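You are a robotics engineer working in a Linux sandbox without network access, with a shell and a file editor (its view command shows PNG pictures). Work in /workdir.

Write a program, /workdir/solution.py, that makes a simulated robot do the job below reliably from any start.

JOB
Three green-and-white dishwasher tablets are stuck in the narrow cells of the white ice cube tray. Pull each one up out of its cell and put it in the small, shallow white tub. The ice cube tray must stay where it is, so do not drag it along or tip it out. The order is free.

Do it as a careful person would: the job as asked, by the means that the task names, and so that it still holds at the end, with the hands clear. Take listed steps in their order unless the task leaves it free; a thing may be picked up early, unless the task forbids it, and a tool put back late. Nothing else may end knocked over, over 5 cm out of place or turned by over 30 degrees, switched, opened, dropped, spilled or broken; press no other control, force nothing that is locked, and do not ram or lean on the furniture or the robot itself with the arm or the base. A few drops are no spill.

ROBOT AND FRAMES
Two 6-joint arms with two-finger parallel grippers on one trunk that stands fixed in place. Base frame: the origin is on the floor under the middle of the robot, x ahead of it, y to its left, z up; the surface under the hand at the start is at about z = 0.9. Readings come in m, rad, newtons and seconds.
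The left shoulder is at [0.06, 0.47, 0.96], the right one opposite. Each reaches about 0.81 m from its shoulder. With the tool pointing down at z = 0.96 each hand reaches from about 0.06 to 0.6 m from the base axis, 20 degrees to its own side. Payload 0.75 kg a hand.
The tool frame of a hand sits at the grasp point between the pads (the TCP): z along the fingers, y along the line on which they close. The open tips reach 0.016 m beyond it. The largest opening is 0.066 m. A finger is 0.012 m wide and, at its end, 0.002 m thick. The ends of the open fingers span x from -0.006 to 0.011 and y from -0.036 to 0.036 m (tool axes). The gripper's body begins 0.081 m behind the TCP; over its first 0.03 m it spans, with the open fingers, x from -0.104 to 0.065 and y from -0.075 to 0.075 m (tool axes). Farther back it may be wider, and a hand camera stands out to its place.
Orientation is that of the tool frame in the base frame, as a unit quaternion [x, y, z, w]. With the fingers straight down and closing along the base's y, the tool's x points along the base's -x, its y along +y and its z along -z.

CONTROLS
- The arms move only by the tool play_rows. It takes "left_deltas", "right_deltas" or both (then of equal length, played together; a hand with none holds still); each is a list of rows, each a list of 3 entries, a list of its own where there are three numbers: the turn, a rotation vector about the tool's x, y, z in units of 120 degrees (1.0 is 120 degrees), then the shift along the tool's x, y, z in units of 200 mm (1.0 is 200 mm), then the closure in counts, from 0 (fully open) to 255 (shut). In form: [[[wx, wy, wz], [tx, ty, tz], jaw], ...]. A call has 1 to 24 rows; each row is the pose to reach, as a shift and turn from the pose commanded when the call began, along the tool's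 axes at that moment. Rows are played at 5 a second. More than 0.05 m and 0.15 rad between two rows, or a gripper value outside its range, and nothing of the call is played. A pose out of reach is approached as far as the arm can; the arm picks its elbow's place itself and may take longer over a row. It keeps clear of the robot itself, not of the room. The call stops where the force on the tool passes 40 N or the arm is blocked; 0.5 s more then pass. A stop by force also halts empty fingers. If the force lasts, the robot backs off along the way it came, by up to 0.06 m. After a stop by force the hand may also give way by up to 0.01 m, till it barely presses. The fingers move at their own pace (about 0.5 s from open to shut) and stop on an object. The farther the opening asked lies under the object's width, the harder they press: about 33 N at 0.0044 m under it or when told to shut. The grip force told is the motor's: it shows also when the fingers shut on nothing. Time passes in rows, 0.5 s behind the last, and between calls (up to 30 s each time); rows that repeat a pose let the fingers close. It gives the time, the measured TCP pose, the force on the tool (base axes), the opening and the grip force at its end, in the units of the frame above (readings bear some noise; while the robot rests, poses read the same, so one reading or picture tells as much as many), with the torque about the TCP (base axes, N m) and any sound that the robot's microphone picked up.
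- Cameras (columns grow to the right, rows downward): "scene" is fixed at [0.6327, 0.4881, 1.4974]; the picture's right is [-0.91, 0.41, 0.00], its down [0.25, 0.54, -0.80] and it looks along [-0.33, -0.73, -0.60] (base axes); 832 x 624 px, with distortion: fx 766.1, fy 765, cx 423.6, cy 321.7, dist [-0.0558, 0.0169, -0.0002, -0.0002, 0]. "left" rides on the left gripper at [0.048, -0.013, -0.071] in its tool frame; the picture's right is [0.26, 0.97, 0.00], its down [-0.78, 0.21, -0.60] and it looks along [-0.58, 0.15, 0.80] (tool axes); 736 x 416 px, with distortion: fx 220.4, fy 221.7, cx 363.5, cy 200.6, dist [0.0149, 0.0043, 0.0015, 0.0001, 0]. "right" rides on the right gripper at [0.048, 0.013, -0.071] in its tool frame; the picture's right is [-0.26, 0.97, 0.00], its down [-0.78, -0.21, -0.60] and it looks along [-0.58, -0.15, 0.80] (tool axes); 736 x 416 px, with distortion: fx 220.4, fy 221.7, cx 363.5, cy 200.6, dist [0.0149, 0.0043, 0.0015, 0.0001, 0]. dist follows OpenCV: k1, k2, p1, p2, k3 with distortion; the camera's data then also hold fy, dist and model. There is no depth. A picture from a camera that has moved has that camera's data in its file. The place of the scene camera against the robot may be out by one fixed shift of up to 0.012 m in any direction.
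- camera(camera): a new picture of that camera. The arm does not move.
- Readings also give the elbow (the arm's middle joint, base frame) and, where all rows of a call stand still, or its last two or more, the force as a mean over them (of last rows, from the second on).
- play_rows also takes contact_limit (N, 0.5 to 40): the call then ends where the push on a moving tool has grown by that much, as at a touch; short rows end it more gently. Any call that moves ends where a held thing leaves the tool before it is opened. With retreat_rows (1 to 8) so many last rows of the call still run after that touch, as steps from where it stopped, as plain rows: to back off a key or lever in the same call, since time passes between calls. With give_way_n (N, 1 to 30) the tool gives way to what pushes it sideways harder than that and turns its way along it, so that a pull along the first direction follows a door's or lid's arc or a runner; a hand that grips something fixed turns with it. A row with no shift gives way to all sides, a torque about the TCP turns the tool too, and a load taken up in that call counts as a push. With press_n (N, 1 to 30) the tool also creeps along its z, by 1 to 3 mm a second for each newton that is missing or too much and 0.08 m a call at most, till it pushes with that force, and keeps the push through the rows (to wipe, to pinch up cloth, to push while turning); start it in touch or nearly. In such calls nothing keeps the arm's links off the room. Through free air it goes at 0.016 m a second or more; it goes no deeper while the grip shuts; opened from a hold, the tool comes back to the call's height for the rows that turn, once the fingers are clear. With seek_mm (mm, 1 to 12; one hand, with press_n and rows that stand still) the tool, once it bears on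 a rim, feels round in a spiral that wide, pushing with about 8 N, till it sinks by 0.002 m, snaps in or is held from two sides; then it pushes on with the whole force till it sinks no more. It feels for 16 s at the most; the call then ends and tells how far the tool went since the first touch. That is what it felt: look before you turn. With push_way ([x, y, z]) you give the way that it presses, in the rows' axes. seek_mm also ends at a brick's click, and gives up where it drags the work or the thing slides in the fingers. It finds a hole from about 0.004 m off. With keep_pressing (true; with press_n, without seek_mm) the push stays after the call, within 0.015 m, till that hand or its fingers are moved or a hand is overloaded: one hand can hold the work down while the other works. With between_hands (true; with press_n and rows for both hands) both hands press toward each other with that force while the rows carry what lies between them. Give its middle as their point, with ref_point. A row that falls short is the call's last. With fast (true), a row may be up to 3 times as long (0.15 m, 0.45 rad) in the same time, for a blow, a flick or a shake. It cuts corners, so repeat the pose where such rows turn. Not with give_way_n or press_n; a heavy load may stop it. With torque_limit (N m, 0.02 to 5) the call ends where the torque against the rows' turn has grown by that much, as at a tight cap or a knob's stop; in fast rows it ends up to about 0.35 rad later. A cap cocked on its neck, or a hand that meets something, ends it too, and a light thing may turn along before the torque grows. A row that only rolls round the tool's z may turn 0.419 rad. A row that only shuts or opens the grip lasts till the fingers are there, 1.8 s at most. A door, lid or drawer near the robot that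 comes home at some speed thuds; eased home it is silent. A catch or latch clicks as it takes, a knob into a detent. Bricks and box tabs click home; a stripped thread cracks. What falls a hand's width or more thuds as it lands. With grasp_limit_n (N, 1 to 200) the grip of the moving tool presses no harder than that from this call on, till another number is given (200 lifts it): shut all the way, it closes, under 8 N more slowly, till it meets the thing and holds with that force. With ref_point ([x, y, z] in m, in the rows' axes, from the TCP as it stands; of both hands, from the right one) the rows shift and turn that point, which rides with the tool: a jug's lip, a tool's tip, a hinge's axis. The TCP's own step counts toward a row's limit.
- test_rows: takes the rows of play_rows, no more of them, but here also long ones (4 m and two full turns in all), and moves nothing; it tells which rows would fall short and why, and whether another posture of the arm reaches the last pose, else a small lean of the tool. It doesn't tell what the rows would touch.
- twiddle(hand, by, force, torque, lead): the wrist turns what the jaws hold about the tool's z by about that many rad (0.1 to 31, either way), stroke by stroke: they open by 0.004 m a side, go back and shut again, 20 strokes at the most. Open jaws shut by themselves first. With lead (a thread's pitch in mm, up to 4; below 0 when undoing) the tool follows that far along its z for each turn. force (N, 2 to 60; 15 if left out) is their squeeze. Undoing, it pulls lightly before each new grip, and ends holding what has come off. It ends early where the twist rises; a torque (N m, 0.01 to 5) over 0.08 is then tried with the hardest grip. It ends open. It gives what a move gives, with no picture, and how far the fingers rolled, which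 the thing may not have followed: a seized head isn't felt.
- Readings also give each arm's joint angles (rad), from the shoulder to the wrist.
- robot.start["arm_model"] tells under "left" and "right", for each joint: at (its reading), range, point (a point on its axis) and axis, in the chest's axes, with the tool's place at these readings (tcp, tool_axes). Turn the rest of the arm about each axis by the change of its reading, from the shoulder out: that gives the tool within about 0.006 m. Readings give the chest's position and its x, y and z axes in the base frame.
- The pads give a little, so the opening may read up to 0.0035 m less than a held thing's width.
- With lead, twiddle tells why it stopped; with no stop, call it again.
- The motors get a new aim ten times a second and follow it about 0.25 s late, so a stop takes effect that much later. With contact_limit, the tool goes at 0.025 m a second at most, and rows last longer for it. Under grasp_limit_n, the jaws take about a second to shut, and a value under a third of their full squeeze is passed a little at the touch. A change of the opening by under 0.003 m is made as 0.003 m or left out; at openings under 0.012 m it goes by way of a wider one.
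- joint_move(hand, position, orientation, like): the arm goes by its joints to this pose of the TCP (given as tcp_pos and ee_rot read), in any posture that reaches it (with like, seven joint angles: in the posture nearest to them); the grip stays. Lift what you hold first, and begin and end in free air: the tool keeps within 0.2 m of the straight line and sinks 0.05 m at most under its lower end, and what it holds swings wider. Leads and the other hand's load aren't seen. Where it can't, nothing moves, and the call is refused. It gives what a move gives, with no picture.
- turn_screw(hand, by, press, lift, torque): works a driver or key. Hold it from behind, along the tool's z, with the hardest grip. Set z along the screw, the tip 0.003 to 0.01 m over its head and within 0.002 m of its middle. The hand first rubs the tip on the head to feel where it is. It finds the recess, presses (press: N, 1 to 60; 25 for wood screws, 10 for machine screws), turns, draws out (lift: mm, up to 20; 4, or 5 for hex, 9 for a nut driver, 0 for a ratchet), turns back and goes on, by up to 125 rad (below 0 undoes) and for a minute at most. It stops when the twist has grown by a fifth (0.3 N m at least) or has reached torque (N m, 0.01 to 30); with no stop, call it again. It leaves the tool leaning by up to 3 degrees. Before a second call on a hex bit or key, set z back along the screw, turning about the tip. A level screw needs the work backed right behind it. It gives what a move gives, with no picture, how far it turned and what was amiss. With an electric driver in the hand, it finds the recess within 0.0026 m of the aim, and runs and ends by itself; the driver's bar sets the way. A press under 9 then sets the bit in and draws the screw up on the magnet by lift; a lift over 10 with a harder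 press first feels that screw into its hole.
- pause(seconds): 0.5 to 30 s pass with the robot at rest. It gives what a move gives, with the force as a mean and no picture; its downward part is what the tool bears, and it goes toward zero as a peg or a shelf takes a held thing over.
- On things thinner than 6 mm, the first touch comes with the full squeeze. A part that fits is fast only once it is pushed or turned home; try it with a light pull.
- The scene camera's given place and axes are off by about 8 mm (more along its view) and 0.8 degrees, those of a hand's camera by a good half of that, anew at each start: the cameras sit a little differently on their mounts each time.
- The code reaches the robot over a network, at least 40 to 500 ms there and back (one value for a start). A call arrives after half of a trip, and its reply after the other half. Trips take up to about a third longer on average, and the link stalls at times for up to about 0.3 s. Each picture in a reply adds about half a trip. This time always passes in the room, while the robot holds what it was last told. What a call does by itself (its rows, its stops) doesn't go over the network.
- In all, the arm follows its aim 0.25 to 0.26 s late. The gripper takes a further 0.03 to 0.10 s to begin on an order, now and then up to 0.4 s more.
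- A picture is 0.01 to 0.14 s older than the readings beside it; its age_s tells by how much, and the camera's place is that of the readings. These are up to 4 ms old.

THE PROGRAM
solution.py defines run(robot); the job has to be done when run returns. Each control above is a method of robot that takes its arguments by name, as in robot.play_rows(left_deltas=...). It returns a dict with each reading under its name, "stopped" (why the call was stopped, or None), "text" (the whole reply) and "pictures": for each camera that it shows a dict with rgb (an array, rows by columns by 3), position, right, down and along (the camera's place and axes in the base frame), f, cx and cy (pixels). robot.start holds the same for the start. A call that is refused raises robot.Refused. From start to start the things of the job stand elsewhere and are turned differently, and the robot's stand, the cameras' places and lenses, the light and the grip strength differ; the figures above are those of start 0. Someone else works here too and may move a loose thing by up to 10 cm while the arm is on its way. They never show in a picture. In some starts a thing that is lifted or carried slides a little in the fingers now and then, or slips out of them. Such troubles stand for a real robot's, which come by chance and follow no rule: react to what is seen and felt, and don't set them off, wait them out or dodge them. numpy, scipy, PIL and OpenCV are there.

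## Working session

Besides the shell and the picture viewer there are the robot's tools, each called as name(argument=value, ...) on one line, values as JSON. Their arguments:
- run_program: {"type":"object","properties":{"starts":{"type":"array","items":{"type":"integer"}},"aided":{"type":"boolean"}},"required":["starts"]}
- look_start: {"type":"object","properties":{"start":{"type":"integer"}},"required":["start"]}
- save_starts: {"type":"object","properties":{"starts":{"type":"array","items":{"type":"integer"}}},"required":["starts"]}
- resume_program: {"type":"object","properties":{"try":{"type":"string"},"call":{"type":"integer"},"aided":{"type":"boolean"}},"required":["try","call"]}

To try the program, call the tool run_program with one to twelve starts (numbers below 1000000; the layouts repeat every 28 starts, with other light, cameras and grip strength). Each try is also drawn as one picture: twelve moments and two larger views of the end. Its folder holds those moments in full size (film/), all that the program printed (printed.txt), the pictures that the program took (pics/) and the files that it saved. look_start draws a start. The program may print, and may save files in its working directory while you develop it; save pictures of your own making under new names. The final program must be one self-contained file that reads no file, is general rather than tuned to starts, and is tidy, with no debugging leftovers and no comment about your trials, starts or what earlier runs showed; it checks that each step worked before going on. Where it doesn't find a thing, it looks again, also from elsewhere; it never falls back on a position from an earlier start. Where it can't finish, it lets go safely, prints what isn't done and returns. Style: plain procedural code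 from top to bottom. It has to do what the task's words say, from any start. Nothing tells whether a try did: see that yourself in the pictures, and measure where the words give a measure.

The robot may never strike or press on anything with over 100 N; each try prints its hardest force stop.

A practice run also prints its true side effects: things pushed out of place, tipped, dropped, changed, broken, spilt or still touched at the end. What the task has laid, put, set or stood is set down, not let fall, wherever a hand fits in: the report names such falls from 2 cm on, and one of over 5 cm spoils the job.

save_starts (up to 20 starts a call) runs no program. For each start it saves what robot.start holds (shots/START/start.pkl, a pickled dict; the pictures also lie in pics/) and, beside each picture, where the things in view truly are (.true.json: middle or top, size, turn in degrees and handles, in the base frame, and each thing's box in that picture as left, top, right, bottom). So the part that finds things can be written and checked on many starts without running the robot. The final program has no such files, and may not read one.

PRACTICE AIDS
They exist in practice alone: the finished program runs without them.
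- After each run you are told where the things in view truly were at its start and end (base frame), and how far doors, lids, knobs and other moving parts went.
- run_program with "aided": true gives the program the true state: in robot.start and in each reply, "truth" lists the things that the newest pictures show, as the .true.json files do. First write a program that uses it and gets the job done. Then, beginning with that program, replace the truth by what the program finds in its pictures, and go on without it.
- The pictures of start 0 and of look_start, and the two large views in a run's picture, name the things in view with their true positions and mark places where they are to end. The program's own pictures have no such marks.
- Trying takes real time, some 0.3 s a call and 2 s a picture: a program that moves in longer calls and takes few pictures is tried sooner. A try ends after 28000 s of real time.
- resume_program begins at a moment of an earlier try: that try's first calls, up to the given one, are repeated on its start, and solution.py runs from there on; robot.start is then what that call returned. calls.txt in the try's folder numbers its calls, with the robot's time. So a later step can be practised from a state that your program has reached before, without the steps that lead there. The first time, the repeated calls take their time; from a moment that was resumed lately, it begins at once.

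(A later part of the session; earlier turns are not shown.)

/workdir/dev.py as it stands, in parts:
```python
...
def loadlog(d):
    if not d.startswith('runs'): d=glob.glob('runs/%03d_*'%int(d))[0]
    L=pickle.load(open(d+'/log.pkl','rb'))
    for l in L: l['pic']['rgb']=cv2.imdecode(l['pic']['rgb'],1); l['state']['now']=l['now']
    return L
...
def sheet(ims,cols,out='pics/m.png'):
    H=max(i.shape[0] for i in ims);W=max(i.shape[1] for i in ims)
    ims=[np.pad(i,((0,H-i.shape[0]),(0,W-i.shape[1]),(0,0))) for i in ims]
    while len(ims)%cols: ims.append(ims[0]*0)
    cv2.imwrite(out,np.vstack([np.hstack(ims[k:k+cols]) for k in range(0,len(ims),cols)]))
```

```bash
cd /workdir && cat src/g_tablets.py src/h_look.py
```

```text
# ---------------------------------------------------------------- finding the tablets

def green_image(picture):
    """1 where the picture is clearly greener than its whites, else 0."""
    red, green, blue = cv2.GaussianBlur(picture["rgb"].astype(np.float32), (0, 0), 0.6).transpose(2, 0, 1)
    lit = (red > 100) & (red < 240)
    cast = np.percentile(green[lit] / red[lit], 90) if lit.any() else 1
    return ((green - cast * red > 0.06 * (green + red + 40)) & (green > blue) & (red < 220)).astype(np.float32)


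def zones_of(state, points):
    """What lies under each point: the counter, the tub, the tray's top or one of its cells."""
    zones = np.full(points.shape[:-1], ON_COUNTER)
    zones[room_in(state["tub"], TUB_HALF, TUB_CORNER, points) > 0] = IN_TUB
    zones[room_in(state["tray"], TRAY_HALF, 0, points) > 0] = ON_TRAY
    for number, cell in enumerate(CELLS):
        zones[room_in(state["tray"] @ pose(cell), CELL_HALF, 0, points) > 0] = number
    return zones


def zone_of(state, tablet):
    return zones_of(state, tablet[None, :3, 3])[0]


def top_of(tablet):
    return tablet[2, 3] + np.abs(tablet[2, :3]) @ TABLET_HALF


def overlaps(state, picture, tablets, points, green):
    """For each of these poses of a tablet, how well the green that it would show matches the
    green seen (0 to 1). The points lie at the height of the rims, which hide what is under them."""
    eye = picture["camera"][:3, 3]
    eyes = ((eye - tablets[:, None, :3, 3]) @ tablets[:, :3, :3]).astype(np.float32)
    rays = ((points - eye) @ tablets[:, :3, :3]).astype(np.float32) + 1e-9
    half = np.float32(TABLET_HALF - 0.0005)
    enter, leave = ((-half * np.sign(rays) - eyes) / rays).max(-1), ((half * np.sign(rays) - eyes) / rays).min(-1)
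    open_to_view = (enter < 1) | (zones_of(state, points) == zones_of(state, tablets[:, None, :3, 3]))
    shown = (enter < leave) & open_to_view & (eyes[..., 0] + enter * rays[..., 0] > GREEN_FROM)
    return (shown & green).sum(1) / (shown | green).sum(1)


def fit_in_cell(state, picture, points, green):
    """The tablet, upright in a cell, that best explains a green patch, and its overlap."""
    patch = moved(inverse(state["tray"]), points[green].mean(0))
    centre = (0, 0, FLOOR + TABLET_HALF[2] - TRAY_TOP)
    tablets = np.array([state["tray"] @ pose(cell + centre + (x, y, 0), turn * UP)
                        for cell in CELLS[np.argsort(length(CELLS - patch))[:2]] for turn in (0, np.pi)
                        for x in np.arange(-0.007, 0.0071, 0.001) for y in np.arange(-0.006, 0.0061, 0.002)])
    scores = overlaps(state, picture, tablets, points, green)
    return tablets[scores.argmax()], scores.max()


def fit_loose(state, picture, points, green, floor):
    """The same for a tablet that stands or lies anyhow on a floor of this height."""
    eye, patch = picture["camera"][:3, 3], points[green].mean(0)
    tablets = []
    for tipped in ((0, 0, 0), (1, 0, 0), (0, 1, 0), (0, -1, 0)):
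        for turn in np.radians(np.arange(0, 360, 20)):
            tablet = pose(turn=turn * UP) @ pose(turn=np.pi / 2 * np.array(tipped))
            half_height, layer = np.abs(tablet[2, :3]) @ TABLET_HALF, tablet[:3, 0] * 0.005
            level = floor + half_height + layer[2] + (half_height / 2 if tipped[1] == 0 else 0)
            seen = eye + (patch - eye) * (level - eye[2]) / (patch[2] - eye[2])
            for back in (0, 0.012):
                tablet[:3, 3] = *(seen - layer)[:2] + back * unit((patch - eye)[:2]), floor + half_height
                tablets.append(tablet.copy())
    tablets = np.array(tablets)
    scores = overlaps(state, picture, tablets, points, green)
    for keep, step in ((48, 4), (24, 3), (16, 2), (12, 2), (8, 2), (8, 1), (6, 1), (4, 1), (4, 0.5), (2, 0.5)):
        best = np.argsort(-scores)[:keep]
        tablets, scores = tablets[best], scores[best]
        for change in step * np.vstack([np.eye(3), -np.eye(3)]):
            trials = tablets.copy()
            trials[:, :3, :3] = pose(turn=0.05 * change[2] * UP)[:3, :3] @ tablets[:, :3, :3]
            trials[:, :2, 3] += 0.001 * change[:2]
            trial_scores = overlaps(state, picture, trials, points, green)
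            better = trial_scores > scores
            tablets[better], scores[better] = trials[better], trial_scores[better]
    return tablets[scores.argmax()], scores.max()


def find_tablets(state, picture, middle, radius):
    """The poses of the tablets that a picture shows around this middle."""
    grid = level_grid(middle, radius, TRAY_TOP, 0.001)
    green = top_view(picture, green_image(picture), grid) > 0.5
    _, patches, boxes, _ = cv2.connectedComponentsWithStats(cv2.dilate(np.uint8(green), np.ones((5, 5))))
    tablets = []
    for number, (left, top, width, height, _) in enumerate(boxes[1:], 1):
        window = np.s_[max(top - 6, 0):top + height + 6, max(left - 6, 0):left + width + 6]
        points, patch = grid[window].reshape(-1, 3), (green & (patches == number))[window].ravel()
        if patch.sum() < 25 or max(width, height) > 90:
            continue
        zone = zones_of(state, points[patch].mean(0)[None])[0]
        fit = fit_in_cell(state, picture, points, patch) if zone >= ON_TRAY else (None, 0)
        if fit[1] < 0.55:
            floors = {ON_COUNTER: [COUNTER], IN_TUB: [FLOOR]}.get(zone, [FLOOR, TRAY_TOP])
            loose = [fit_loose(state, picture, points, patch, floor) for floor in floors]
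            fit = max([(fit[0], 1.5 * fit[1])] + loose, key=lambda entry: entry[1])
        if fit[1] > 0.3:
            tablets.append(fit[0])
            if "dbg" in state: state["dbg"].append((zone, fit[1]))
    return tablets


# ---------------------------------------------------------------- looking

# Outline, scores, height, the contrast of an edge, and the merit that a fit needs.
THINGS = {"tray": (TRAY_OUTLINE, tray_scores, TRAY_TOP, 0.05, 0.6), "tub": (TUB_OUTLINE, tub_scores, TUB_TOP, 0.025, 0.55)}
SURE_MERIT = 0.8


def look(state, source):
    """A new picture, with the best known pose of its camera. A hand's picture with fully open
    fingers also serves to find the camera's place on the hand."""
    picture = dict(state["robot"].camera(camera=source)["pictures"][source], source=source)
    picture["camera"] = camera_pose(picture)
    if source == "scene":
        picture["camera"] = state["scene_shift"] @ picture["camera"]
    else:
        if state["jaw"][source] == 0 and state["mount_share"][source] < 0.75:
            mount, share = find_mount(picture, inverse(read_pose(state, source)) @ picture["camera"])
            if share > max(state["mount_share"][source], MOUNT_SHARE):
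                state["mount"][source], state["mount_share"][source] = mount, share
            note("mount", source, share)
        if source in state["mount"]:
            picture["camera"] = true_pose(state, source) @ state["mount"][source]
        else:
            picture["camera"] = true_pose(state, source) @ inverse(read_pose(state, source)) @ picture["camera"]
    return picture


def best_fit(state, picture, name, guesses):
    """The best fit of the tray's or the tub's outline from these guesses, as merit and pose. One that
    lies where the thing was is a little preferred."""
    outline, _, height, contrast, _ = THINGS[name]
    camera, fits = picture["camera"], [(0, None)]
    spread = (0.02, 0.02, 1, 1, 1, 0.01) if picture["source"] == "scene" else (0.05, 0.05, 0.2, 0.05, 0.05, 0.02)
    for guess in guesses:
        frame, on_edge, shown = fit_outline(picture, inverse(camera) @ guess, outline, spread, (8, 6, 4, 3, 2, 1.5), contrast)
        frame = camera @ frame
        on_tray = name == "tub" and "tray" in state and room_in(state["tray"], TRAY_HALF, 0, frame[:3, 3]) > -0.02
        if frame[2, 2] > 0.98 and abs(frame[2, 3] - height) < 0.035 and not on_tray:
            unmoved = name in state and distance(frame, state[name]) < 0.02 and abs(frame[:3, 0] @ state[name][:3, 0]) > 0.99
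            fits.append((on_edge * min(4 * shown, 1) * (0.9 + 0.1 * shown) + 0.1 * unmoved, frame))
    return max(fits, key=lambda fit: fit[0])


def search(state, picture, name, radii):
    """The pose of the tray or the tub in a picture, or None. The search goes ever farther (0: not at
    all) around where it was, till a fit leaves no doubt."""
    _, scores, height, _, needed = THINGS[name]
    known, merit, frame = state.get(name), 0, None
    for radius in radii:
        guesses = [] if known is None else [known]
        if radius:
            middle = WORK_MIDDLE if known is None or radius == WORK_RADIUS else known[:2, 3]
            guesses += candidates(picture, scores, height, middle, radius, state.get("tray") if name == "tub" else None)
        merit, frame = max((merit, frame), best_fit(state, picture, name, guesses), key=lambda fit: fit[0])
        note("locate", name, picture["source"], radius, merit)
        if merit >= SURE_MERIT:
            break
    if merit < needed:
        return None
    if name == "tray" and radius:
        return best_fit(state, picture, name, [frame @ pose((k * CELL_PITCH, 0, 0)) for k in (0, -1, 1)])[1]
    return frame


def locate(state, picture, name, radii):
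    """Finds the tray or the tub in a picture and notes its pose. As it stands level and at a known
    height, it also shows the error of the camera's pose."""
    frame, known, source = search(state, picture, name, radii), state.get(name), picture["source"]
    if frame is None:
        return False
    pivot = frame[:3, 3] if source == "scene" else tip_of(true_pose(state, source))
    tilt = np.cross(frame[:3, 2], UP)
    change = pose(pivot, tilt) @ pose(-pivot)
    rise = (THINGS[name][2] - (change @ frame)[2, 3]) * UP
    change = pose(rise) @ change
    picture["camera"], frame = change @ picture["camera"], change @ frame
    if source != "scene":
        state["error"][source] += np.r_[rise, tilt]

    ahead = frame[:3, 0] if known is None or frame[:3, 0] @ known[:3, 0] > 0 else -frame[:3, 0]
    state[name] = pose(frame[:3, 3], np.arctan2(ahead[1], ahead[0]) * UP)
    earlier, state["seen_by"][name] = state["seen_by"].get(name), source
    if earlier == "scene" != source and distance(frame, known) < (0.045 if name == "tray" else 0.02):
        for key in ["scene_shift"] + [other for other in THINGS if state["seen_by"].get(other) == "scene"]:
            state[key] = pose(frame[:3, 3] - known[:3, 3]) @ state[key]  # the scene camera's offset from the hand
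    return True


def sort_tablets(state, tablets):
    """Notes those that are in the tub, and returns the others, the tray's first."""
    zones = [zone_of(state, tablet) for tablet in tablets]
    inside = [inverse(state["tub"]) @ tablet for tablet, zone in zip(tablets, zones) if zone == IN_TUB]
    state["counted"] = max(state["counted"], len(inside))
    unseen = sorted(state["in_tub"], key=lambda old: -min((distance(old, new) for new in inside), default=0))
    state["in_tub"] = (inside + unseen)[:state["counted"]]
    return [tablets[k] for k in np.argsort(zones)[::-1] if zones[k] != IN_TUB]


def survey(state):
    """Finds the tray, the tub and the tablets that are not in it yet: with the scene camera, and
    where that leaves something missing, with the hands' cameras from several places."""
    for source, tip, forward, lean in LOOKOUTS:
        for hand in SIDES:
            if hand != source:
                park(state, hand)
        if source != "scene":
            rise_to(state, source, CARRY_HEIGHT)
            move(state, source, [within_reach(state, source, tool_pose(tip, forward, lean))], opening=FULL_OPENING)
        picture = look(state, source)
        seen = [locate(state, picture, name, (0.05, WORK_RADIUS) if name in state else (WORK_RADIUS,)) for name in THINGS]
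        if any(seen) and "tray" in state and "tub" in state:
            tablets = sort_tablets(state, find_tablets(state, picture, WORK_MIDDLE, WORK_RADIUS))
            note("survey", source, seen, len(tablets), state["counted"])
            if not seen[1] and state["counted"] >= TABLETS:
                tablets = [tablet for tablet in tablets if distance(tablet, state["tub"]) > 0.1]
            if tablets or state["counted"] >= TABLETS:
                return tablets
    return []
```

```bash
cd /workdir && cat src/i_pick.py src/j_place.py src/z_debug.py
```

```text
# ---------------------------------------------------------------- taking a tablet

def hand_points(opening):
    """Points on the outside of the fingers and of the gripper's body, in the tool's frame."""
    back = np.arange(0, 0.061, 0.005)
    fingers = [np.column_stack([x * (TIP_HALF_WIDTH + slope * back), y * (opening / 2 + 0.002 + 0.43 * back), TIP - back])
               for x, slope in ((1, 0.2), (-1, 0.36)) for y in (-1, 1)]
    body = [(x, y, -0.081) for x in (0.045, 0.065) for y in np.linspace(-0.075, 0.075, 11)]
    return np.vstack(fingers + [body])


def clearance(state, points):
    """How near a set of points comes to the tray and to the tub's wall."""
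    tray = np.maximum(-room_in(state["tray"], TRAY_HALF, 0, points), points[..., 2] - TRAY_TOP)
    wall = np.maximum(np.abs(room_in(state["tub"], TUB_HALF, TUB_CORNER, points) - 0.003) - 0.003, points[..., 2] - TUB_TOP)
    return np.minimum(tray, wall).min(-1)


def least_lean(state, hand, tip, forward):
    """The least lean with which the fingertips reach this point; a right angle if there is none."""
    for lean in LEANS:
        if length(arm_span(state, hand, tool_pose(tip, forward, lean))) < EASY_REACH:
            return lean
    return np.pi / 2


def level_ways(tablet):
    """The four level directions along a tablet's edges, each with the tablet's width across it."""
    return [(sign * np.cross(tablet[:3, k], UP), 2 * TABLET_HALF[k])
            for k in range(3) if abs(tablet[2, k]) < 0.5 for sign in (-1, 1)]


def grip_pose(state, tablet, forward, lean):
    """The pose in which the fingers shut on a tablet: deep, but just clear of what is under them, and
    in a cell a little toward its middle, so that they don't push the tablet against a wall."""
    middle, zone = tablet[:3, 3], zone_of(state, tablet)
    ground = COUNTER + 0.002 if zone == ON_COUNTER else TRAY_TOP
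    height = max(ground + TIP_GAP, top_of(tablet) - 0.012) + TIP_HALF_WIDTH * np.sin(lean)
    if zone >= 0:
        middle = 0.75 * middle + 0.25 * moved(state["tray"], CELLS[zone])
    return tool_pose(np.r_[middle[:2], height] + 0.003 * np.tan(lean) * forward, forward, lean)


def best_grip(state, hand, tablet):
    """The easiest way for a hand to take a tablet, as cost, forward direction and lean."""
    outward = unit((tablet[:3, 3] - SHOULDERS[hand]) * (1, 1, 0))
    grips = []
    for forward, width in level_ways(tablet):
        lean = least_lean(state, hand, np.r_[tablet[:2, 3], tablet[2, 3] + 0.05], forward)
        room = clearance(state, moved(grip_pose(state, tablet, forward, lean), hand_points(width + OPEN_BY)))
        cost = lean + 25 * width - 0.2 * forward @ outward + 100 * max(TIP_GAP - room, 0)
        grips.append((cost, forward, lean))
    return min(grips, key=lambda grip: grip[0])


def effort(state, hand, tablet):
    """How awkward it is for a hand to take this tablet and bring it to the tub."""
    outward = unit((state["tub"][:3, 3] - SHOULDERS[hand]) * (1, 1, 0))
    lean = least_lean(state, hand, state["tub"][:3, 3] + 0.04 * UP - 0.02 * outward, outward)
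    return max(best_grip(state, hand, tablet)[0], 0.5) + 2 * max(lean - 0.7, 0) + 0.1 * (hand == "left")


def sight_tablet(state, hand, tablet, radii):
    """Looks anew at the tray and at a tablet. Returns the tablet's pose, or None if it isn't seen."""
    picture = look(state, hand)
    if zone_of(state, tablet) == ON_COUNTER:
        if radii[0]:
            locate(state, picture, "tray", radii[:1])
            locate(state, picture, "tub", radii[:1])
    else:
        in_tray = inverse(state["tray"]) @ tablet
        if not locate(state, picture, "tray", radii):
            return None
        tablet = state["tray"] @ in_tray
    found = find_tablets(state, picture, tablet[:3, 3], 0.14 if radii[0] else 0.05)
    found = [other for other in found if zone_of(state, other) != IN_TUB]
    return min(found, key=lambda other: distance(other, tablet), default=None)


def off_by(state, hand, goal):
    """Where the fingertips are against those of a goal (forward, sideways, up), and the turn between."""
    here, side = true_pose(state, hand), goal[:3, 1]
    shift = tip_of(here) - tip_of(goal)
    return np.array([shift @ np.cross(side, UP), shift @ side, shift[2]]), length(turn_of(inverse(goal) @ here))


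def hover(state, hand, tablet):
    """Brings the open hand high over a tablet, till the camera's place on the hand and the tablet's
    pose are known. Returns that pose, or None."""
    for swing, height in ((0, 0.07), (0, 0.07), (0.5, 0.1), (-0.5, 0.1), (0, 0.14)):
        _, forward, lean = best_grip(state, hand, tablet)
        goal = tool_pose(np.r_[tablet[:2, 3], TRAY_TOP + height], moved(pose(turn=swing * UP), forward), min(lean, 0.5))
        if not move(state, hand, [within_reach(state, hand, goal)], opening=FULL_OPENING):
            return None
        found = sight_tablet(state, hand, tablet, (0.05, 0.15))
        if found is not None:
            tablet = found
            if hand in state["mount"] and length(tip_of(true_pose(state, hand))[:2] - tablet[:2, 3]) < 0.07:
                return tablet
    return None


def close_in(state, hand, tablet):
    """Steers the fingers down on both sides of a tablet, looking after each step. Returns the
    tablet's pose and its width between them, or None."""
    _, forward, lean = best_grip(state, hand, tablet)
    if lean > LEANS[-1]:
        return None
    for step in range(14):
        forward, width = max(level_ways(tablet), key=lambda way: way[0] @ forward)
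        goal = grip_pose(state, tablet, forward, lean)
        (along, aside, up), turn = off_by(state, hand, goal)
        note("close", step, 1000 * np.array([along, aside, up]), np.degrees(turn), width)
        above, astray = max(top_of(tablet), TRAY_TOP) + 0.008 - tip_of(goal)[2], np.hypot(along / 2, aside)
        if step == 0 or np.hypot(along, aside) > 0.012 or turn > 0.12:
            height = tip_of(goal)[2] + above + (0.02 if astray < 0.03 and turn < 0.3 else 0.04)
            rise_to(state, hand, height)
            high = within_reach(state, hand, pose((height - tip_of(goal)[2]) * UP) @ goal)
            moving = move(state, hand, [high], opening=width + OPEN_BY, step=0.012)
        elif astray > 0.003 or up > above + 0.006:
            moving = creep_up(state, hand, max(above - up, 0)) and creep(state, hand, tip_of(goal) + above * UP)
        elif abs(up) > 0.0015:
            moving = creep(state, hand, tip_of(goal))
        else:
            return tablet, width
        tablet = sight_tablet(state, hand, tablet, (0, 0.05, 0.15)) if moving else None
        if tablet is None:
            return None
    return None


def pull_out(state, hand, tablet, width):
    """Shuts the fingers on a tablet and lifts it straight up. Returns its pose in the tool's frame,
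    or None if it isn't held or the tray is caught too."""
    move(state, hand, [], opening=0, rest=3, grasp_limit_n=GRIP_FORCE)
    note("shut", state["now"][hand + "_gripper_width"], state["now"][hand + "_finger_force"])
    start, zone = true_pose(state, hand), zone_of(state, tablet)
    if not holds(state, hand) or zone >= 0 and state["now"][hand + "_gripper_width"] > width + 0.002:
        return None
    held = inverse(start) @ tablet
    held[1, 3] = 0
    if zone >= 0:
        inward = 0.25 * (moved(state["tray"], CELLS[zone]) - tablet[:3, 3]) * (1, 1, 0)
        creep(state, hand, tip_of(start) + inward + 0.016 * UP)
        carried = true_pose(state, hand) @ inverse(start) @ state["tray"]
        merit, tray = best_fit(state, look(state, hand), "tray", [state["tray"], carried])
        note("lift", 1000 * (tip_of(true_pose(state, hand)) - tip_of(start)), merit, merit and 1000 * (tray - state["tray"])[:3, 3])
        if merit > 0.5 and tray[2, 3] > TRAY_TOP + 0.007:
            creep(state, hand, tip_of(start))
            return None
    creep_up(state, hand, 0.016)
    rise_to(state, hand, CARRY_HEIGHT)
    return held if holds(state, hand) else None


# ---------------------------------------------------------------- setting a tablet down

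def best_release(state, hand, held, in_tub):
    """The pose in which to let the tablet go, in the tub or else on the counter beside the tray: just
    over the floor, clear of the walls and the other tablets, with little lean. None if out of reach."""
    middle, radius = (state["tub"][:3, 3], 0.06) if in_tub else (state["tray"][:3, 3] + (0.1, 0, 0), 0.1)
    forward = unit((middle - SHOULDERS[hand]) * (1, 1, 0))
    spots = level_grid(middle, radius, FLOOR if in_tub else COUNTER, radius / 15).reshape(-1, 3)
    spots = spots[zones_of(state, spots) == (IN_TUB if in_tub else ON_COUNTER)]
    others = np.vstack([moved(state["tub"] @ other, TABLET_POINTS) for other in state["in_tub"]] + [SHOULDERS[hand]])
    heading = pose(turn=np.arctan2(forward[1], forward[0]) * UP)
    wanted = 0.012 if state["seen_by"]["tub"] == hand else 0.022
    best_merit, best = -np.inf, None
    for lean in LEANS[::2]:
        frame = tool_pose((0, 0, 0), forward, lean)
        tablet = moved(frame @ held, TABLET_POINTS)
        foot = np.r_[tablet.mean(0)[:2], tablet[:, 2].min()]
        frame, tablet = pose(-foot) @ frame, tablet - foot
        spans = length(spots + 0.045 * UP + arm_span(state, hand, frame))
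        near, stretch = spots[spans < WRIST_REACH][:, None], np.maximum(spans[spans < WRIST_REACH] - EASY_REACH, 0)
        if not len(near):
            continue
        if in_tub:
            room = room_in(state["tub"], TUB_HALF, TUB_CORNER, near + tablet).min(1) - 0.005
        else:
            room = clearance(state, near + tablet * (1, 1, 0)) - 0.02
        apart = -room_in(heading, np.abs(tablet @ heading[:3, :2]).max(0), 0, others - near).max(1)
        aside = np.abs((near[:, 0] - middle) @ heading[:3, 1]) * in_tub  # leaves room for the next
        fingers = moved(frame, hand_points(state["now"][hand + "_gripper_width"] + RELEASE_BY))
        for gap in np.arange(RELEASE_GAP, 0.035, 0.005):
            free = clearance(state, near + gap * UP + fingers)
            merit = (np.minimum(room, wanted) + 0.6 * np.minimum(apart, 0.016) + 1.5 * np.minimum(free, 0.008) + 0.15 * aside
                     - 0.5 * gap - 0.4 * stretch - 0.008 * lean - 0.03 * max(lean - 0.7, 0))
            merit[(room < 0.003) | (free < 0)] = -np.inf
            if merit.max() > best_merit:
                best_merit, best = merit.max(), pose(near[merit.argmax(), 0] + gap * UP) @ frame
                info = np.degrees(lean), 1000 * np.array([gap, room[merit.argmax()], apart[merit.argmax()], free[merit.argmax()]])
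    if best is not None: note("release", *info)
    return best


def tub_lookout(state, hand, back, height):
    """A pose from which the hand's camera sees into the tub."""
    forward = unit((state["tub"][:3, 3] - SHOULDERS[hand]) * (1, 1, 0))
    tip = np.r_[(state["tub"][:3, 3] - back * forward)[:2], height]
    lean = np.clip(least_lean(state, hand, tip, forward), 0.35, 0.75)
    return within_reach(state, hand, tool_pose(tip, forward, lean))


def find_tub(state, hand):
    """Carries the tablet toward the tub and looks for that from several places. If it is washed out in
    the hand's pictures, the scene camera's sight of it has to do."""
    seen = False
    for back, height in ((0.06, CARRY_HEIGHT + 0.005), (0.04, 1.02), (0.12, 1.04), (0.02, CARRY_HEIGHT + 0.005)):
        move(state, hand, [tub_lookout(state, hand, back, height)], step=0.02)
        if not holds(state, hand):
            return False
        if locate(state, look(state, hand), "tub", (0.04, 0.15)):
            return True
        seen |= locate(state, look(state, "scene"), "tub", (0.04, 0.15, WORK_RADIUS))
    return seen


def line_up(state, hand, held):
    """Brings the tablet over a free spot of the tub, looking till it is there. Returns the pose in
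    which to let it go, or None."""
    for _ in range(3):
        rise_to(state, hand, CARRY_HEIGHT)
        goal = best_release(state, hand, held, in_tub=True) if find_tub(state, hand) else None
        if goal is None:
            return None
        tub, spot = state["tub"], inverse(state["tub"]) @ goal
        above = pose((TUB_TOP + 0.02 - moved(goal @ held, TABLET_POINTS)[:, 2].min()) * UP)
        for _ in range(3):
            move(state, hand, [within_reach(state, hand, above @ state["tub"] @ spot)], step=0.015)
            if not holds(state, hand):
                return None
            seen = any(locate(state, look(state, source), "tub", (0, 0.04, 0.15)) for source in (hand, "scene"))
            if not seen or distance(tub, state["tub"]) > 0.015:
                break
            shift, turn = off_by(state, hand, state["tub"] @ spot)
            note("line", 1000 * shift, np.degrees(turn))
            if length(shift[:2]) < 0.012 and turn < 0.12:
                return state["tub"] @ spot
    return None


def lower_into_tub(state, hand, held):
    """Lowers the tablet to the tub's floor. False if it doesn't get there or the tub has moved."""
    goal = line_up(state, hand, held)
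    if goal is None:
        return False
    rim = TUB_TOP + 0.008 - moved(goal @ held, TABLET_POINTS)[:, 2].min()
    if creep(state, hand, tip_of(goal) + rim * UP):
        creep(state, hand, tip_of(goal))
    if not holds(state, hand) or off_by(state, hand, goal)[0][2] > 0.008:
        return False
    for source in ("scene", hand):
        tub = search(state, look(state, source), "tub", (0, 0.04, 0.15))
        if tub is not None:
            note("still", 1000 * (tub - state["tub"])[:3, 3])
            return distance(tub, state["tub"]) < 0.02
    return True


def let_go(state, hand):
    """Opens the fingers a little and draws them up and off the tablet."""
    move(state, hand, [], opening=state["now"][hand + "_gripper_width"] + RELEASE_BY, rest=3)
    creep_up(state, hand, 0.012)
    rise_to(state, hand, CARRY_HEIGHT)


def deliver(state, hand, held):
    """Puts the held tablet in the tub and looks at what is in there. If that can't be done, the tablet
    is set down on the counter."""
    if any(holds(state, hand) and lower_into_tub(state, hand, held) for _ in range(2)):
        state["in_tub"].append(inverse(state["tub"]) @ true_pose(state, hand) @ held)
        state["counted"] += 1
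        let_go(state, hand)
        move(state, hand, [tub_lookout(state, hand, 0.08, 1.03)], opening=FULL_OPENING, step=0.02)
        picture = look(state, hand)
        if locate(state, picture, "tub", (0, 0.04)):
            sort_tablets(state, find_tablets(state, picture, state["tub"][:3, 3], 0.085))
        note("counted", state["counted"], len(state["in_tub"]))
    elif holds(state, hand):
        rise_to(state, hand, CARRY_HEIGHT)
        goal = best_release(state, hand, held, in_tub=False)
        if goal is not None:
            move(state, hand, [within_reach(state, hand, pose(0.05 * UP) @ goal)], step=0.02)
            creep(state, hand, tip_of(goal))


# ---------------------------------------------------------------- the job

def run(robot):
    state = {"robot": robot, "now": robot.start, "in_tub": [], "counted": 0, "mount": {}, "seen_by": {},
             "scene_shift": pose(), "jaw": dict.fromkeys(SIDES, 0), "mount_share": dict.fromkeys(SIDES, 0),
             "error": {hand: np.zeros(6) for hand in SIDES}}
    tablets = survey(state)
    for attempt in range(ATTEMPTS):
        if not tablets:
            break
        efforts = [(effort(state, hand, tablet), number, hand) for number, tablet in enumerate(tablets) for hand in SIDES]
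        _, number, hand = min(efforts)
        note("attempt", attempt, hand, tablets[number][:3, 3] * 1000, [round(e[0], 2) for e in efforts])
        park(state, "left" if hand == "right" else "right")
        tablet = hover(state, hand, tablets[number])
        grip = None if tablet is None else close_in(state, hand, tablet)
        held = None if grip is None else pull_out(state, hand, *grip)
        if held is not None:
            deliver(state, hand, held)
        if state["jaw"][hand] == 255:
            let_go(state, hand)
        tablets = survey(state)
    for hand in SIDES:
        park(state, hand)
    if tablets or state["counted"] < TABLETS:
        print(f"Not done: {state['counted']} of {TABLETS} tablets are seen in the tub, {len(tablets)} outside it.")
    else:
        print("All three tablets are in the tub.")


# ---- development wrapper
import pickle, traceback, sys, time
np.set_printoptions(suppress=True, precision=1, linewidth=200)
LOG = []; TXT = []; CALLS = []
def note(*a):
    s = ' '.join(('%.3g' % x) if isinstance(x, (float, np.floating)) else str(x) for x in a)
    TXT.append('[%d] %s' % (len(LOG) - 1, s))
class Spy:
    def __init__(s, r): s.r = r; s.start = r.start; s.Refused = r.Refused; s.n = 0
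    def play_rows(s, **k):
        o = s.r.play_rows(**k); s.n += 1
        CALLS.append((s.n, len(LOG), k, {a: b for a, b in o.items() if a not in ('pictures', 'text')}))
        if o['stopped']: note('STOPPED call', s.n, o['stopped'])
        for l in o['text'].split('\n'):
            if any(w in l.lower() for w in ('sound', 'heard', 'thud', 'short', 'slid')): note('TEXT', l[:200])
        return o
    def camera(s, **k):
        o = s.r.camera(**k); s.n += 1; s.truth = o.get('truth'); return o
_run, _look = run, look
def look(state, source):
    p = _look(state, source)
    if len(LOG) in (2, 3): note('EXPO', [round(float(q['rgb'].mean()), 1) for q in [p] + [_look(state, source) for _ in range(3)]])
    LOG.append(dict(tag=sys._getframe(1).f_code.co_name, cam=source, call=state['robot'].n, truth=state['robot'].truth,
        pic={k: v for k, v in p.items() if k != 'brightness'}, now={k: v for k, v in state['now'].items() if k not in ('pictures',)},
        state={k: pickle.loads(pickle.dumps(v)) for k, v in state.items() if k not in ('robot', 'now')}))
    return p
_pull = pull_out
def pull_out(state, *a):
    state['held'] = None; state['hand'] = a[0]; state['held'] = _pull(state, *a); return state['held']
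def run(robot):
    t0 = time.process_time()
    try: _run(Spy(robot))
    except Exception: print(traceback.format_exc()[-700:]); TXT.append(traceback.format_exc())
    print('pics', len(LOG), 'attempts', sum('attempt' in t for t in TXT), 'stops', sum('STOPPED' in t for t in TXT), 'cpu %.0f' % (time.process_time() - t0))
    open('notes.txt', 'w').write('\n'.join(TXT) + '\n')
    for l in LOG: l['pic']['rgb'] = cv2.imencode('.png', l['pic']['rgb'])[1]
    pickle.dump(LOG, open('log.pkl', 'wb')); pickle.dump(CALLS, open('calls.pkl', 'wb'))
```

```bash
cd /workdir && python3 notes.py 011_start10 26 60 -v | cut -c1-170 | head -150; cat notes.py; cat dev.py; cat show.py; cat e2e.py; cat intub.py
```

```text
[26] tray:s:1.06 tub:s:0.83 | survey scene [True, True] 1 2 | attempt 2 right [403.1 -79.8 922.] [(0.98), (1.11)] | mount right 0.926 
[27] tray:r:0.99 | close 0 [-3.2 6.7 66.2] 4.14 0.015 
[28] tray:r:0.99 | close 1 [0.5 0.7 17.] 1.67 0.015 ~ 0/1/17 0/0/16 1/1/14 0/-0/10 0/-0/7 0/0/5 -0/-1/1 
[29] tray:r:0.91 | close 2 [-0.2 -0.4 0.6] 1.74 0.015 | shut 0.0142 17 ~ -1/-2/-16 -1/-2/-16 -2/-3/-14 0/-2/-8 -0/-1/-5 0/-0/0 
[30] | lift [0.9 1. 16.4] 0.941 [-0.1 -0.4 0.1] ~ -0/-0/-16 -0/1/-12 -1/0/-10 -0/1/-8 -1/0/-8 -1/0/-4 -0/1/2 
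[31] tub:r:0.58 tub:r:0.58 | release 48 [7. 14.9 19.3 8.4] 
[32] tub:r:0.55 tub:r:0.74 tub:r:0.74 | line [-2.6 5.7 38.8] 1.02 ~ -6/2/7 -3/2/6 -1/2/5 -0/1/-1 -0/1/31 0/1/28 2/1/26 2/0/25 1/-1/24 0/-0/22 0/0/20 0/0/19 -1/0/14 -1/1/1
[33] tub:r:0.71 tub:r:0.71 | release 48 [7. 14.9 19.2 8.4] 
[34] tub:r:0.85 | line [-2.5 7.2 65.3] 2.83 ~ -7/3/33 -5/3/33 -4/4/29 -4/3/24 -4/2/23 -4/2/20 -4/2/18 -4/2/13 -3/1/14 -2/1/11 -1/1/10 -1/0/4 -0/0/-2 -0/0/30 0/0/30 0/-0/2
[35] tray:s:1.08 tub:s:0.19 tub:s:0.73 | survey scene [True, True] 1 2 | attempt 3 right [518.1 -165.6 907.5] [(0.51), (2.29)] 
[36] tray:r:0.90 tub:r:0.80 | close 0 [-23.5 -40.9 105.3] 2.61 0.015 
[37] | close 1 [-1.3 7.3 63.] 2.02 0.015 ~ -0/-0/-0 -6/4/37 -6/4/35 -6/4/31 -6/4/28 -5/3/23 -4/2/20 -2/2/19 -2/2/16 -3/1/9 -2/1/8 0/0/4 -0/0/-1 
[38] | close 2 [-2.7 -0.6 25.] 2.77 0.015 ~ -1/-2/25 -1/-2/24 -0/-2/22 -0/-2/22 -0/-2/22 -0/-2/22 -0/-2/22 -0/-2/22 -0/-2/22 
[39] tray:s:1.07 tub:s:0.83 | survey scene [True, True] 1 2 | attempt 4 right [519.1 -160.5 907.5] [0.5, (2.28)] 
[40] tray:r:0.58 tub:r:0.82 | close 0 [-16.2 -39.8 78.8] 3.54 0.015 
[41] | close 1 [-4. 7.4 62.3] 4.89 0.015 ~ -0/-0/-0 -8/2/36 -8/2/34 -7/3/32 -8/3/27 -7/2/26 -6/2/26 -5/2/23 -4/1/21 -5/1/15 -1/-0/11 -2/-0/6 -1/0/5 -0/0/4 -0/0/-1 
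[42] | close 2 [0.6 -0.9 25.1] 4.4 0.015 ~ 1/-0/25 2/-0/24 1/0/22 2/0/22 2/0/22 1/0/22 1/0/22 1/0/22 1/0/22 
[43] tray:s:1.08 tub:s:0.83 | survey scene [True, True] 1 2 | attempt 5 right [517.5 -160.8 907.5] [0.5, (2.29)] 
[44] tray:r:0.56 tub:r:0.84 | close 0 [-11.3 -36.6 79.8] 2.55 0.015 
[45] | close 1 [-4.6 6.6 53.] 5.22 0.015 ~ -0/-0/-0 -8/1/27 -8/1/26 -7/2/26 -7/2/20 -6/1/19 -4/1/18 -4/1/12 -4/0/12 -2/1/5 -2/0/1 -1/-0/1 1/-1/1 
[46] | close 2 [0.8 -2. 26.8] 5.51 0.015 ~ 2/-1/27 2/-1/24 2/-1/22 3/-0/22 3/-0/22 3/-0/22 2/-1/22 2/-1/22 2/-1/22 
[47] tray:s:1.08 tub:s:0.83 | survey scene [True, True] 1 2 | attempt 6 right [517.1 -162.1 907.5] [0.5, (2.29)] 
[48] tray:r:0.58 tub:r:0.86 | close 0 [-14.2 -39.1 79.3] 2.59 0.015 
[49] | close 1 [-1. 7.2 57.1] 4.67 0.015 ~ -0/-0/-0 -6/4/31 -6/4/29 -6/4/25 -6/3/22 -4/3/20 -3/3/20 -3/2/14 -2/2/9 -2/0/5 -1/1/4 1/0/4 0/-0/-2 
[50] | close 2 [-2.3 -1.8 23.9] 7.09 0.015 
[51] | close 3 [2.7 -2.6 48.4] 0.637 0.015 ~ -0/-0/-0 4/0/22 3/1/19 2/1/13 2/1/11 1/-0/7 0/-0/5 1/-0/3 0/-0/-1 
[52] | close 4 [-4.1 -1. 25.3] 1.17 0.015 ~ -2/-4/25 -2/-3/23 -1/-3/22 -1/-3/22 -1/-2/22 -1/-2/22 -1/-2/22 -1/-2/22 -1/-2/22 
[53] tray:s:1.08 tub:s:0.83 | survey scene [True, True] 1 2 | attempt 7 right [516. -162. 907.5] [0.5, (2.29)] 
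[54] tray:r:0.80 tub:r:0.83 | close 0 [-15.4 -38.8 89.3] 1.03 0.015 
[55] | close 1 [0.6 7.2 68.6] 4.43 0.015 ~ -0/-0/-0 -5/5/43 -5/5/40 -5/5/36 -5/5/33 -4/5/26 -4/4/26 -3/3/23 -2/3/20 -1/2/16 -1/1/13 -2/1/7 -1/1/5 -1/-0/2 -0/-0/2 0/-0/0 
[56] | close 2 [-1.5 -2. 26.5] 5.95 0.015 ~ 0/-2/26 1/-2/25 1/-2/21 1/-2/20 1/-2/20 1/-2/20 1/-2/20 1/-1/21 1/-1/21 
[57] tray:s:1.08 tub:s:0.83 | survey scene [True, True] 1 2 | attempt 8 right [512.9 -163.2 907.5] [0.5, (2.29)] 
[58] tray:r:0.58 tub:r:0.89 | close 0 [-15.4 -41.9 90.] 0.888 0.015 
[59] | close 1 [-0.4 8.6 71.1] 1.77 0.015 ~ -0/-0/-0 -7/5/45 -7/5/40 -6/6/37 -6/5/35 -6/4/30 -5/4/29 -3/3/26 -3/2/21 -3/2/18 -2/2/15 -2/1/10 -1/1/7 -1/0/4 -0/0/2 0/0/2 0/
[60] | close 2 [-2.2 -2.3 24.2] 2.79 0.015 ~ 0/-3/24 1/-3/24 1/-3/21 1/-3/21 1/-2/21 1/-2/21 1/-2/22 1/-2/22
"""compact notes: python3 nt.py run [from to]"""
import sys,re
d=sys.argv[1];a,b=(int(sys.argv[2]),int(sys.argv[3])) if len(sys.argv)>3 else (0,999)
out=[];cur=None;kind=None
for l in open('runs/%s/notes.txt'%d):
    m=re.match(r'\[(-?\d+)\]\s+(.*)',l)
    if not m: print(l.rstrip());continue
    i=int(m[1]);t=re.sub(r'\s+',' ',m[2]).replace('[ ','[').replace(' ]',']').replace('np.float64','')
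    if not a<=i<=b: continue
    if i!=cur: out.append('\n[%d]'%i);cur=i;kind=None
    if t.startswith('creep'):
        v=[float(x) for x in t.split('[')[1].split(']')[0].split()]
        if '-v' in sys.argv: out.append(('~ ' if kind!='c' else '')+'%.0f/%.0f/%.0f'%tuple(v))
        else: out.append(('~z ' if kind!='c' else '')+'%.0f'%v[2])
        kind='c'
    elif t.startswith('locate'):
        w=t.split();out.append('%s:%s:%.2f'%(w[1],w[2][0],float(w[4])));kind='l'
    else: out.append('| '+t[:90]);kind='t'
print(' '.join(out))
import pickle, cv2, numpy as np, glob
import per
from per import *
def loadlog(d):
    if not d.startswith('runs'): d=glob.glob('runs/%03d_*'%int(d))[0]
    L=pickle.load(open(d+'/log.pkl','rb'))
    for l in L: l['pic']['rgb']=cv2.imdecode(l['pic']['rgb'],1); l['state']['now']=l['now']
    return L
def tr(l,name): return [t for t in (l['truth'] or []) if t['name']==name]
def draw(im,pic,pts,col,sc=1,off=(0,0),r=1):
    for u in project(pic,moved(inverse(pic['camera']),pts)).reshape(-1,2):
        cv2.circle(im,tuple(np.int32(((u-off)+.5)*sc*16-8)),r*16,col,-1,cv2.LINE_AA,4)
def sheet(ims,cols,out='pics/m.png'):
    H=max(i.shape[0] for i in ims);W=max(i.shape[1] for i in ims)
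    ims=[np.pad(i,((0,H-i.shape[0]),(0,W-i.shape[1]),(0,0))) for i in ims]
    while len(ims)%cols: ims.append(ims[0]*0)
    cv2.imwrite(out,np.vstack([np.hstack(ims[k:k+cols]) for k in range(0,len(ims),cols)]))
"""python3 show.py run name i j k ... : draws the fitted outline"""
from dev import *
import sys
L=loadlog('runs/'+sys.argv[1]);ims=[]
for i in map(int,sys.argv[3:]):
    l=L[i];im=l['pic']['rgb'][...,::-1].copy();st=L[min(i+1,len(L)-1)]['state']
    for name in sys.argv[2].split(','):
        if name in st: draw(im,l['pic'],moved(st[name],THINGS[name][0][::2,:3]),(0,0,255))
    cv2.putText(im,'%d %s'%(i,l['tag']),(5,20),0,.6,(255,0,255),2);ims.append(im)
sheet(ims,2)
"""estimated minus true place of the held tablet, in the tub's frame (mm, base axes)"""
from dev import *
import sys
def tp(t): return pose(t['centre'],np.radians(t['yaw'])*UP)
for d in sys.argv[1:]:
    L=loadlog('runs/'+d);o=d+':'
    for i,l in enumerate(L[:-1]):
        st=L[i+1]['state'];h=st.get('hand')
        if l['tag'] not in('find_tub','<genexpr>','lower_into_tub') or l['state'].get('held') is None: continue
        st=dict(st,now=l['now']);est=true_pose(st,h)@l['state']['held']
        tub=tr(l,'tablet tub');tabs=tr(l,'dishwasher tablet')
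        if not tub or not tabs: o+=' %d:none'%i;continue
        rel=est[:3,3]-st['tub'][:3,3];c=np.array(tub[0]['centre'])*(1,1,0)+TUB_TOP*UP
        e=min((rel-(np.array(t['centre'])-c) for t in tabs),key=length)
        dy=(np.degrees(np.arctan2(st['tub'][1,0],st['tub'][0,0]))-tub[0]['yaw']+90)%180-90
        o+=' %s%d%s:%.0f/%.0f/%.0f(%.0f)'%('\n   ' if l['tag']=='find_tub' and l['cam']!='scene' else '',i,l['cam'][0],*(1000*e),dy)
    print(o.replace('\n   ',' |'))
from dev import *
import sys
for d in sys.argv[1:]:
    L=loadlog('runs/'+d);o=d+':'
    for i,l in enumerate(L[:-1]):
        st=L[i+1]['state']
        if l['tag'] not in('deliver','survey') or not st['in_tub']: continue
        tub=tr(l,'tablet tub');tabs=tr(l,'dishwasher tablet')
        if not tub or not tabs: continue
        c=np.array(tub[0]['centre']);rel=[np.array(t['centre'])-c for t in tabs]
        es=[min(length((st['tub'][:3,:3]@t[:3,3]-r)[:2]) for r in rel) for t in st['in_tub']]
        dy=(np.degrees(np.arctan2(st['tub'][1,0],st['tub'][0,0]))-tub[0]['yaw']+90)%180-90
        o+=' %d%s(%.0f):'%(i,l['cam'][0],dy)+','.join('%.0f'%(1000*e) for e in es)
    print(o)
```

```bash
cd /workdir && ls runs/011_start10 runs/011_start10/film; python3 - <<'E'
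from dev import *
L=loadlog('runs/011_start10')
for i in (32,34,35,38,39):
    l=L[i]
    print(i,l['tag'],l['cam'],np.round(l['now']['right_tcp_pos'],3),np.round(l['now']['right_joint angles'],2), np.round(l['now']['right_elbow'],3))
    for t in l['truth'] or []:
        if any(w in t['name'] for w in('tablet','tray')): print('   ',t['name'],t.get('centre'),t.get('size'),t.get('yaw'))
sheet([L[i]['pic']['rgb'][...,::-1] for i in (34,38)]+[cv2.resize(L[i]['pic']['rgb'][...,::-1],None,fx=.85,fy=.85) for i in (35,39)],2)
E
```

```text
runs/011_start10:
calls.pkl
calls.txt
film
film.png
log.pkl
notes.txt
pics
printed.txt
solution.py

runs/011_start10/film:
00_0s.png
01_28s.png
02_57s.png
03_85s.png
04_115s.png
05_152s.png
06_197s.png
07_271s.png
08_346s.png
09_398s.png
10_453s.png
11_488s.png
32 <genexpr> right [0.6 0.  1. ] [ 0.8  0.8  0.   0.7  0.1  0.7 -0.1] [ 0.2 -0.3  1.1]
    dishwasher tablet [0.577, 0.047, 0.97] [0.036, 0.026, 0.015] -136.0
    tablet tub [0.588, 0.066, 0.917] [0.125, 0.1, 0.035] -98.0
    dishwasher tablet [0.57, 0.044, 0.922] [0.036, 0.026, 0.015] 148.0
    dishwasher tablet [0.611, 0.087, 0.922] [0.036, 0.026, 0.015] 57.0
    ice cube tray [0.37, -0.022, 0.916] [0.27, 0.105, 0.032] 104.0
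34 <genexpr> right [0.6 0.  1. ] [ 0.8  0.8  0.   0.7  0.   0.7 -0. ] [ 0.2 -0.3  1.1]
    dishwasher tablet [0.579, 0.052, 1.007] [0.036, 0.026, 0.015] -135.0
    tablet tub [0.588, 0.066, 0.917] [0.125, 0.1, 0.035] -98.0
    dishwasher tablet [0.569, 0.045, 0.922] [0.036, 0.026, 0.015] 150.0
    dishwasher tablet [0.61, 0.087, 0.922] [0.036, 0.026, 0.015] 57.0
    ice cube tray [0.37, -0.022, 0.916] [0.27, 0.105, 0.032] 104.0
35 survey scene [ 0.1 -0.2  1.1] [ 1.3 -0.3  0.   1.7  0.   1.7  0. ] [ 0.  -0.5  1.3]
    dishwasher tablet [0.498, -0.127, 0.913] [0.036, 0.026, 0.015] -133.0
    tablet tub [0.544, -0.022, 0.917] [0.125, 0.1, 0.035] -98.0
    dishwasher tablet [0.516, -0.06, 0.922] [0.036, 0.026, 0.015] 177.0
    dishwasher tablet [0.567, 0.0, 0.922] [0.036, 0.026, 0.015] 56.0
    ice cube tray [0.37, -0.022, 0.916] [0.27, 0.105, 0.032] 104.0
38 sight_tablet right [ 0.5 -0.1  0.9] [ 0.6  0.7  0.   0.8  0.1  1.5 -0.2] [ 0.3 -0.3  1.1]
    dishwasher tablet [0.498, -0.127, 0.913] [0.036, 0.026, 0.015] -133.0
    tablet tub [0.544, -0.022, 0.917] [0.125, 0.1, 0.035] -98.0
    dishwasher tablet [0.516, -0.06, 0.922] [0.036, 0.026, 0.015] 177.0
    dishwasher tablet [0.567, 0.0, 0.922] [0.036, 0.026, 0.015] 56.0
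    ice cube tray [0.37, -0.022, 0.916] [0.27, 0.105, 0.032] 104.0
39 survey scene [ 0.1 -0.2  1.1] [ 1.3 -0.4  0.   1.8  0.   1.6 -0. ] [ 0.  -0.5  1.3]
    dishwasher tablet [0.495, -0.128, 0.913] [0.036, 0.026, 0.015] -133.0
    tablet tub [0.544, -0.022, 0.917] [0.125, 0.1, 0.035] -98.0
    dishwasher tablet [0.516, -0.06, 0.922] [0.036, 0.026, 0.015] 177.0
    dishwasher tablet [0.567, 0.0, 0.922] [0.036, 0.026, 0.015] 56.0
    ice cube tray [0.37, -0.022, 0.916] [0.27, 0.105, 0.032] 104.0
```

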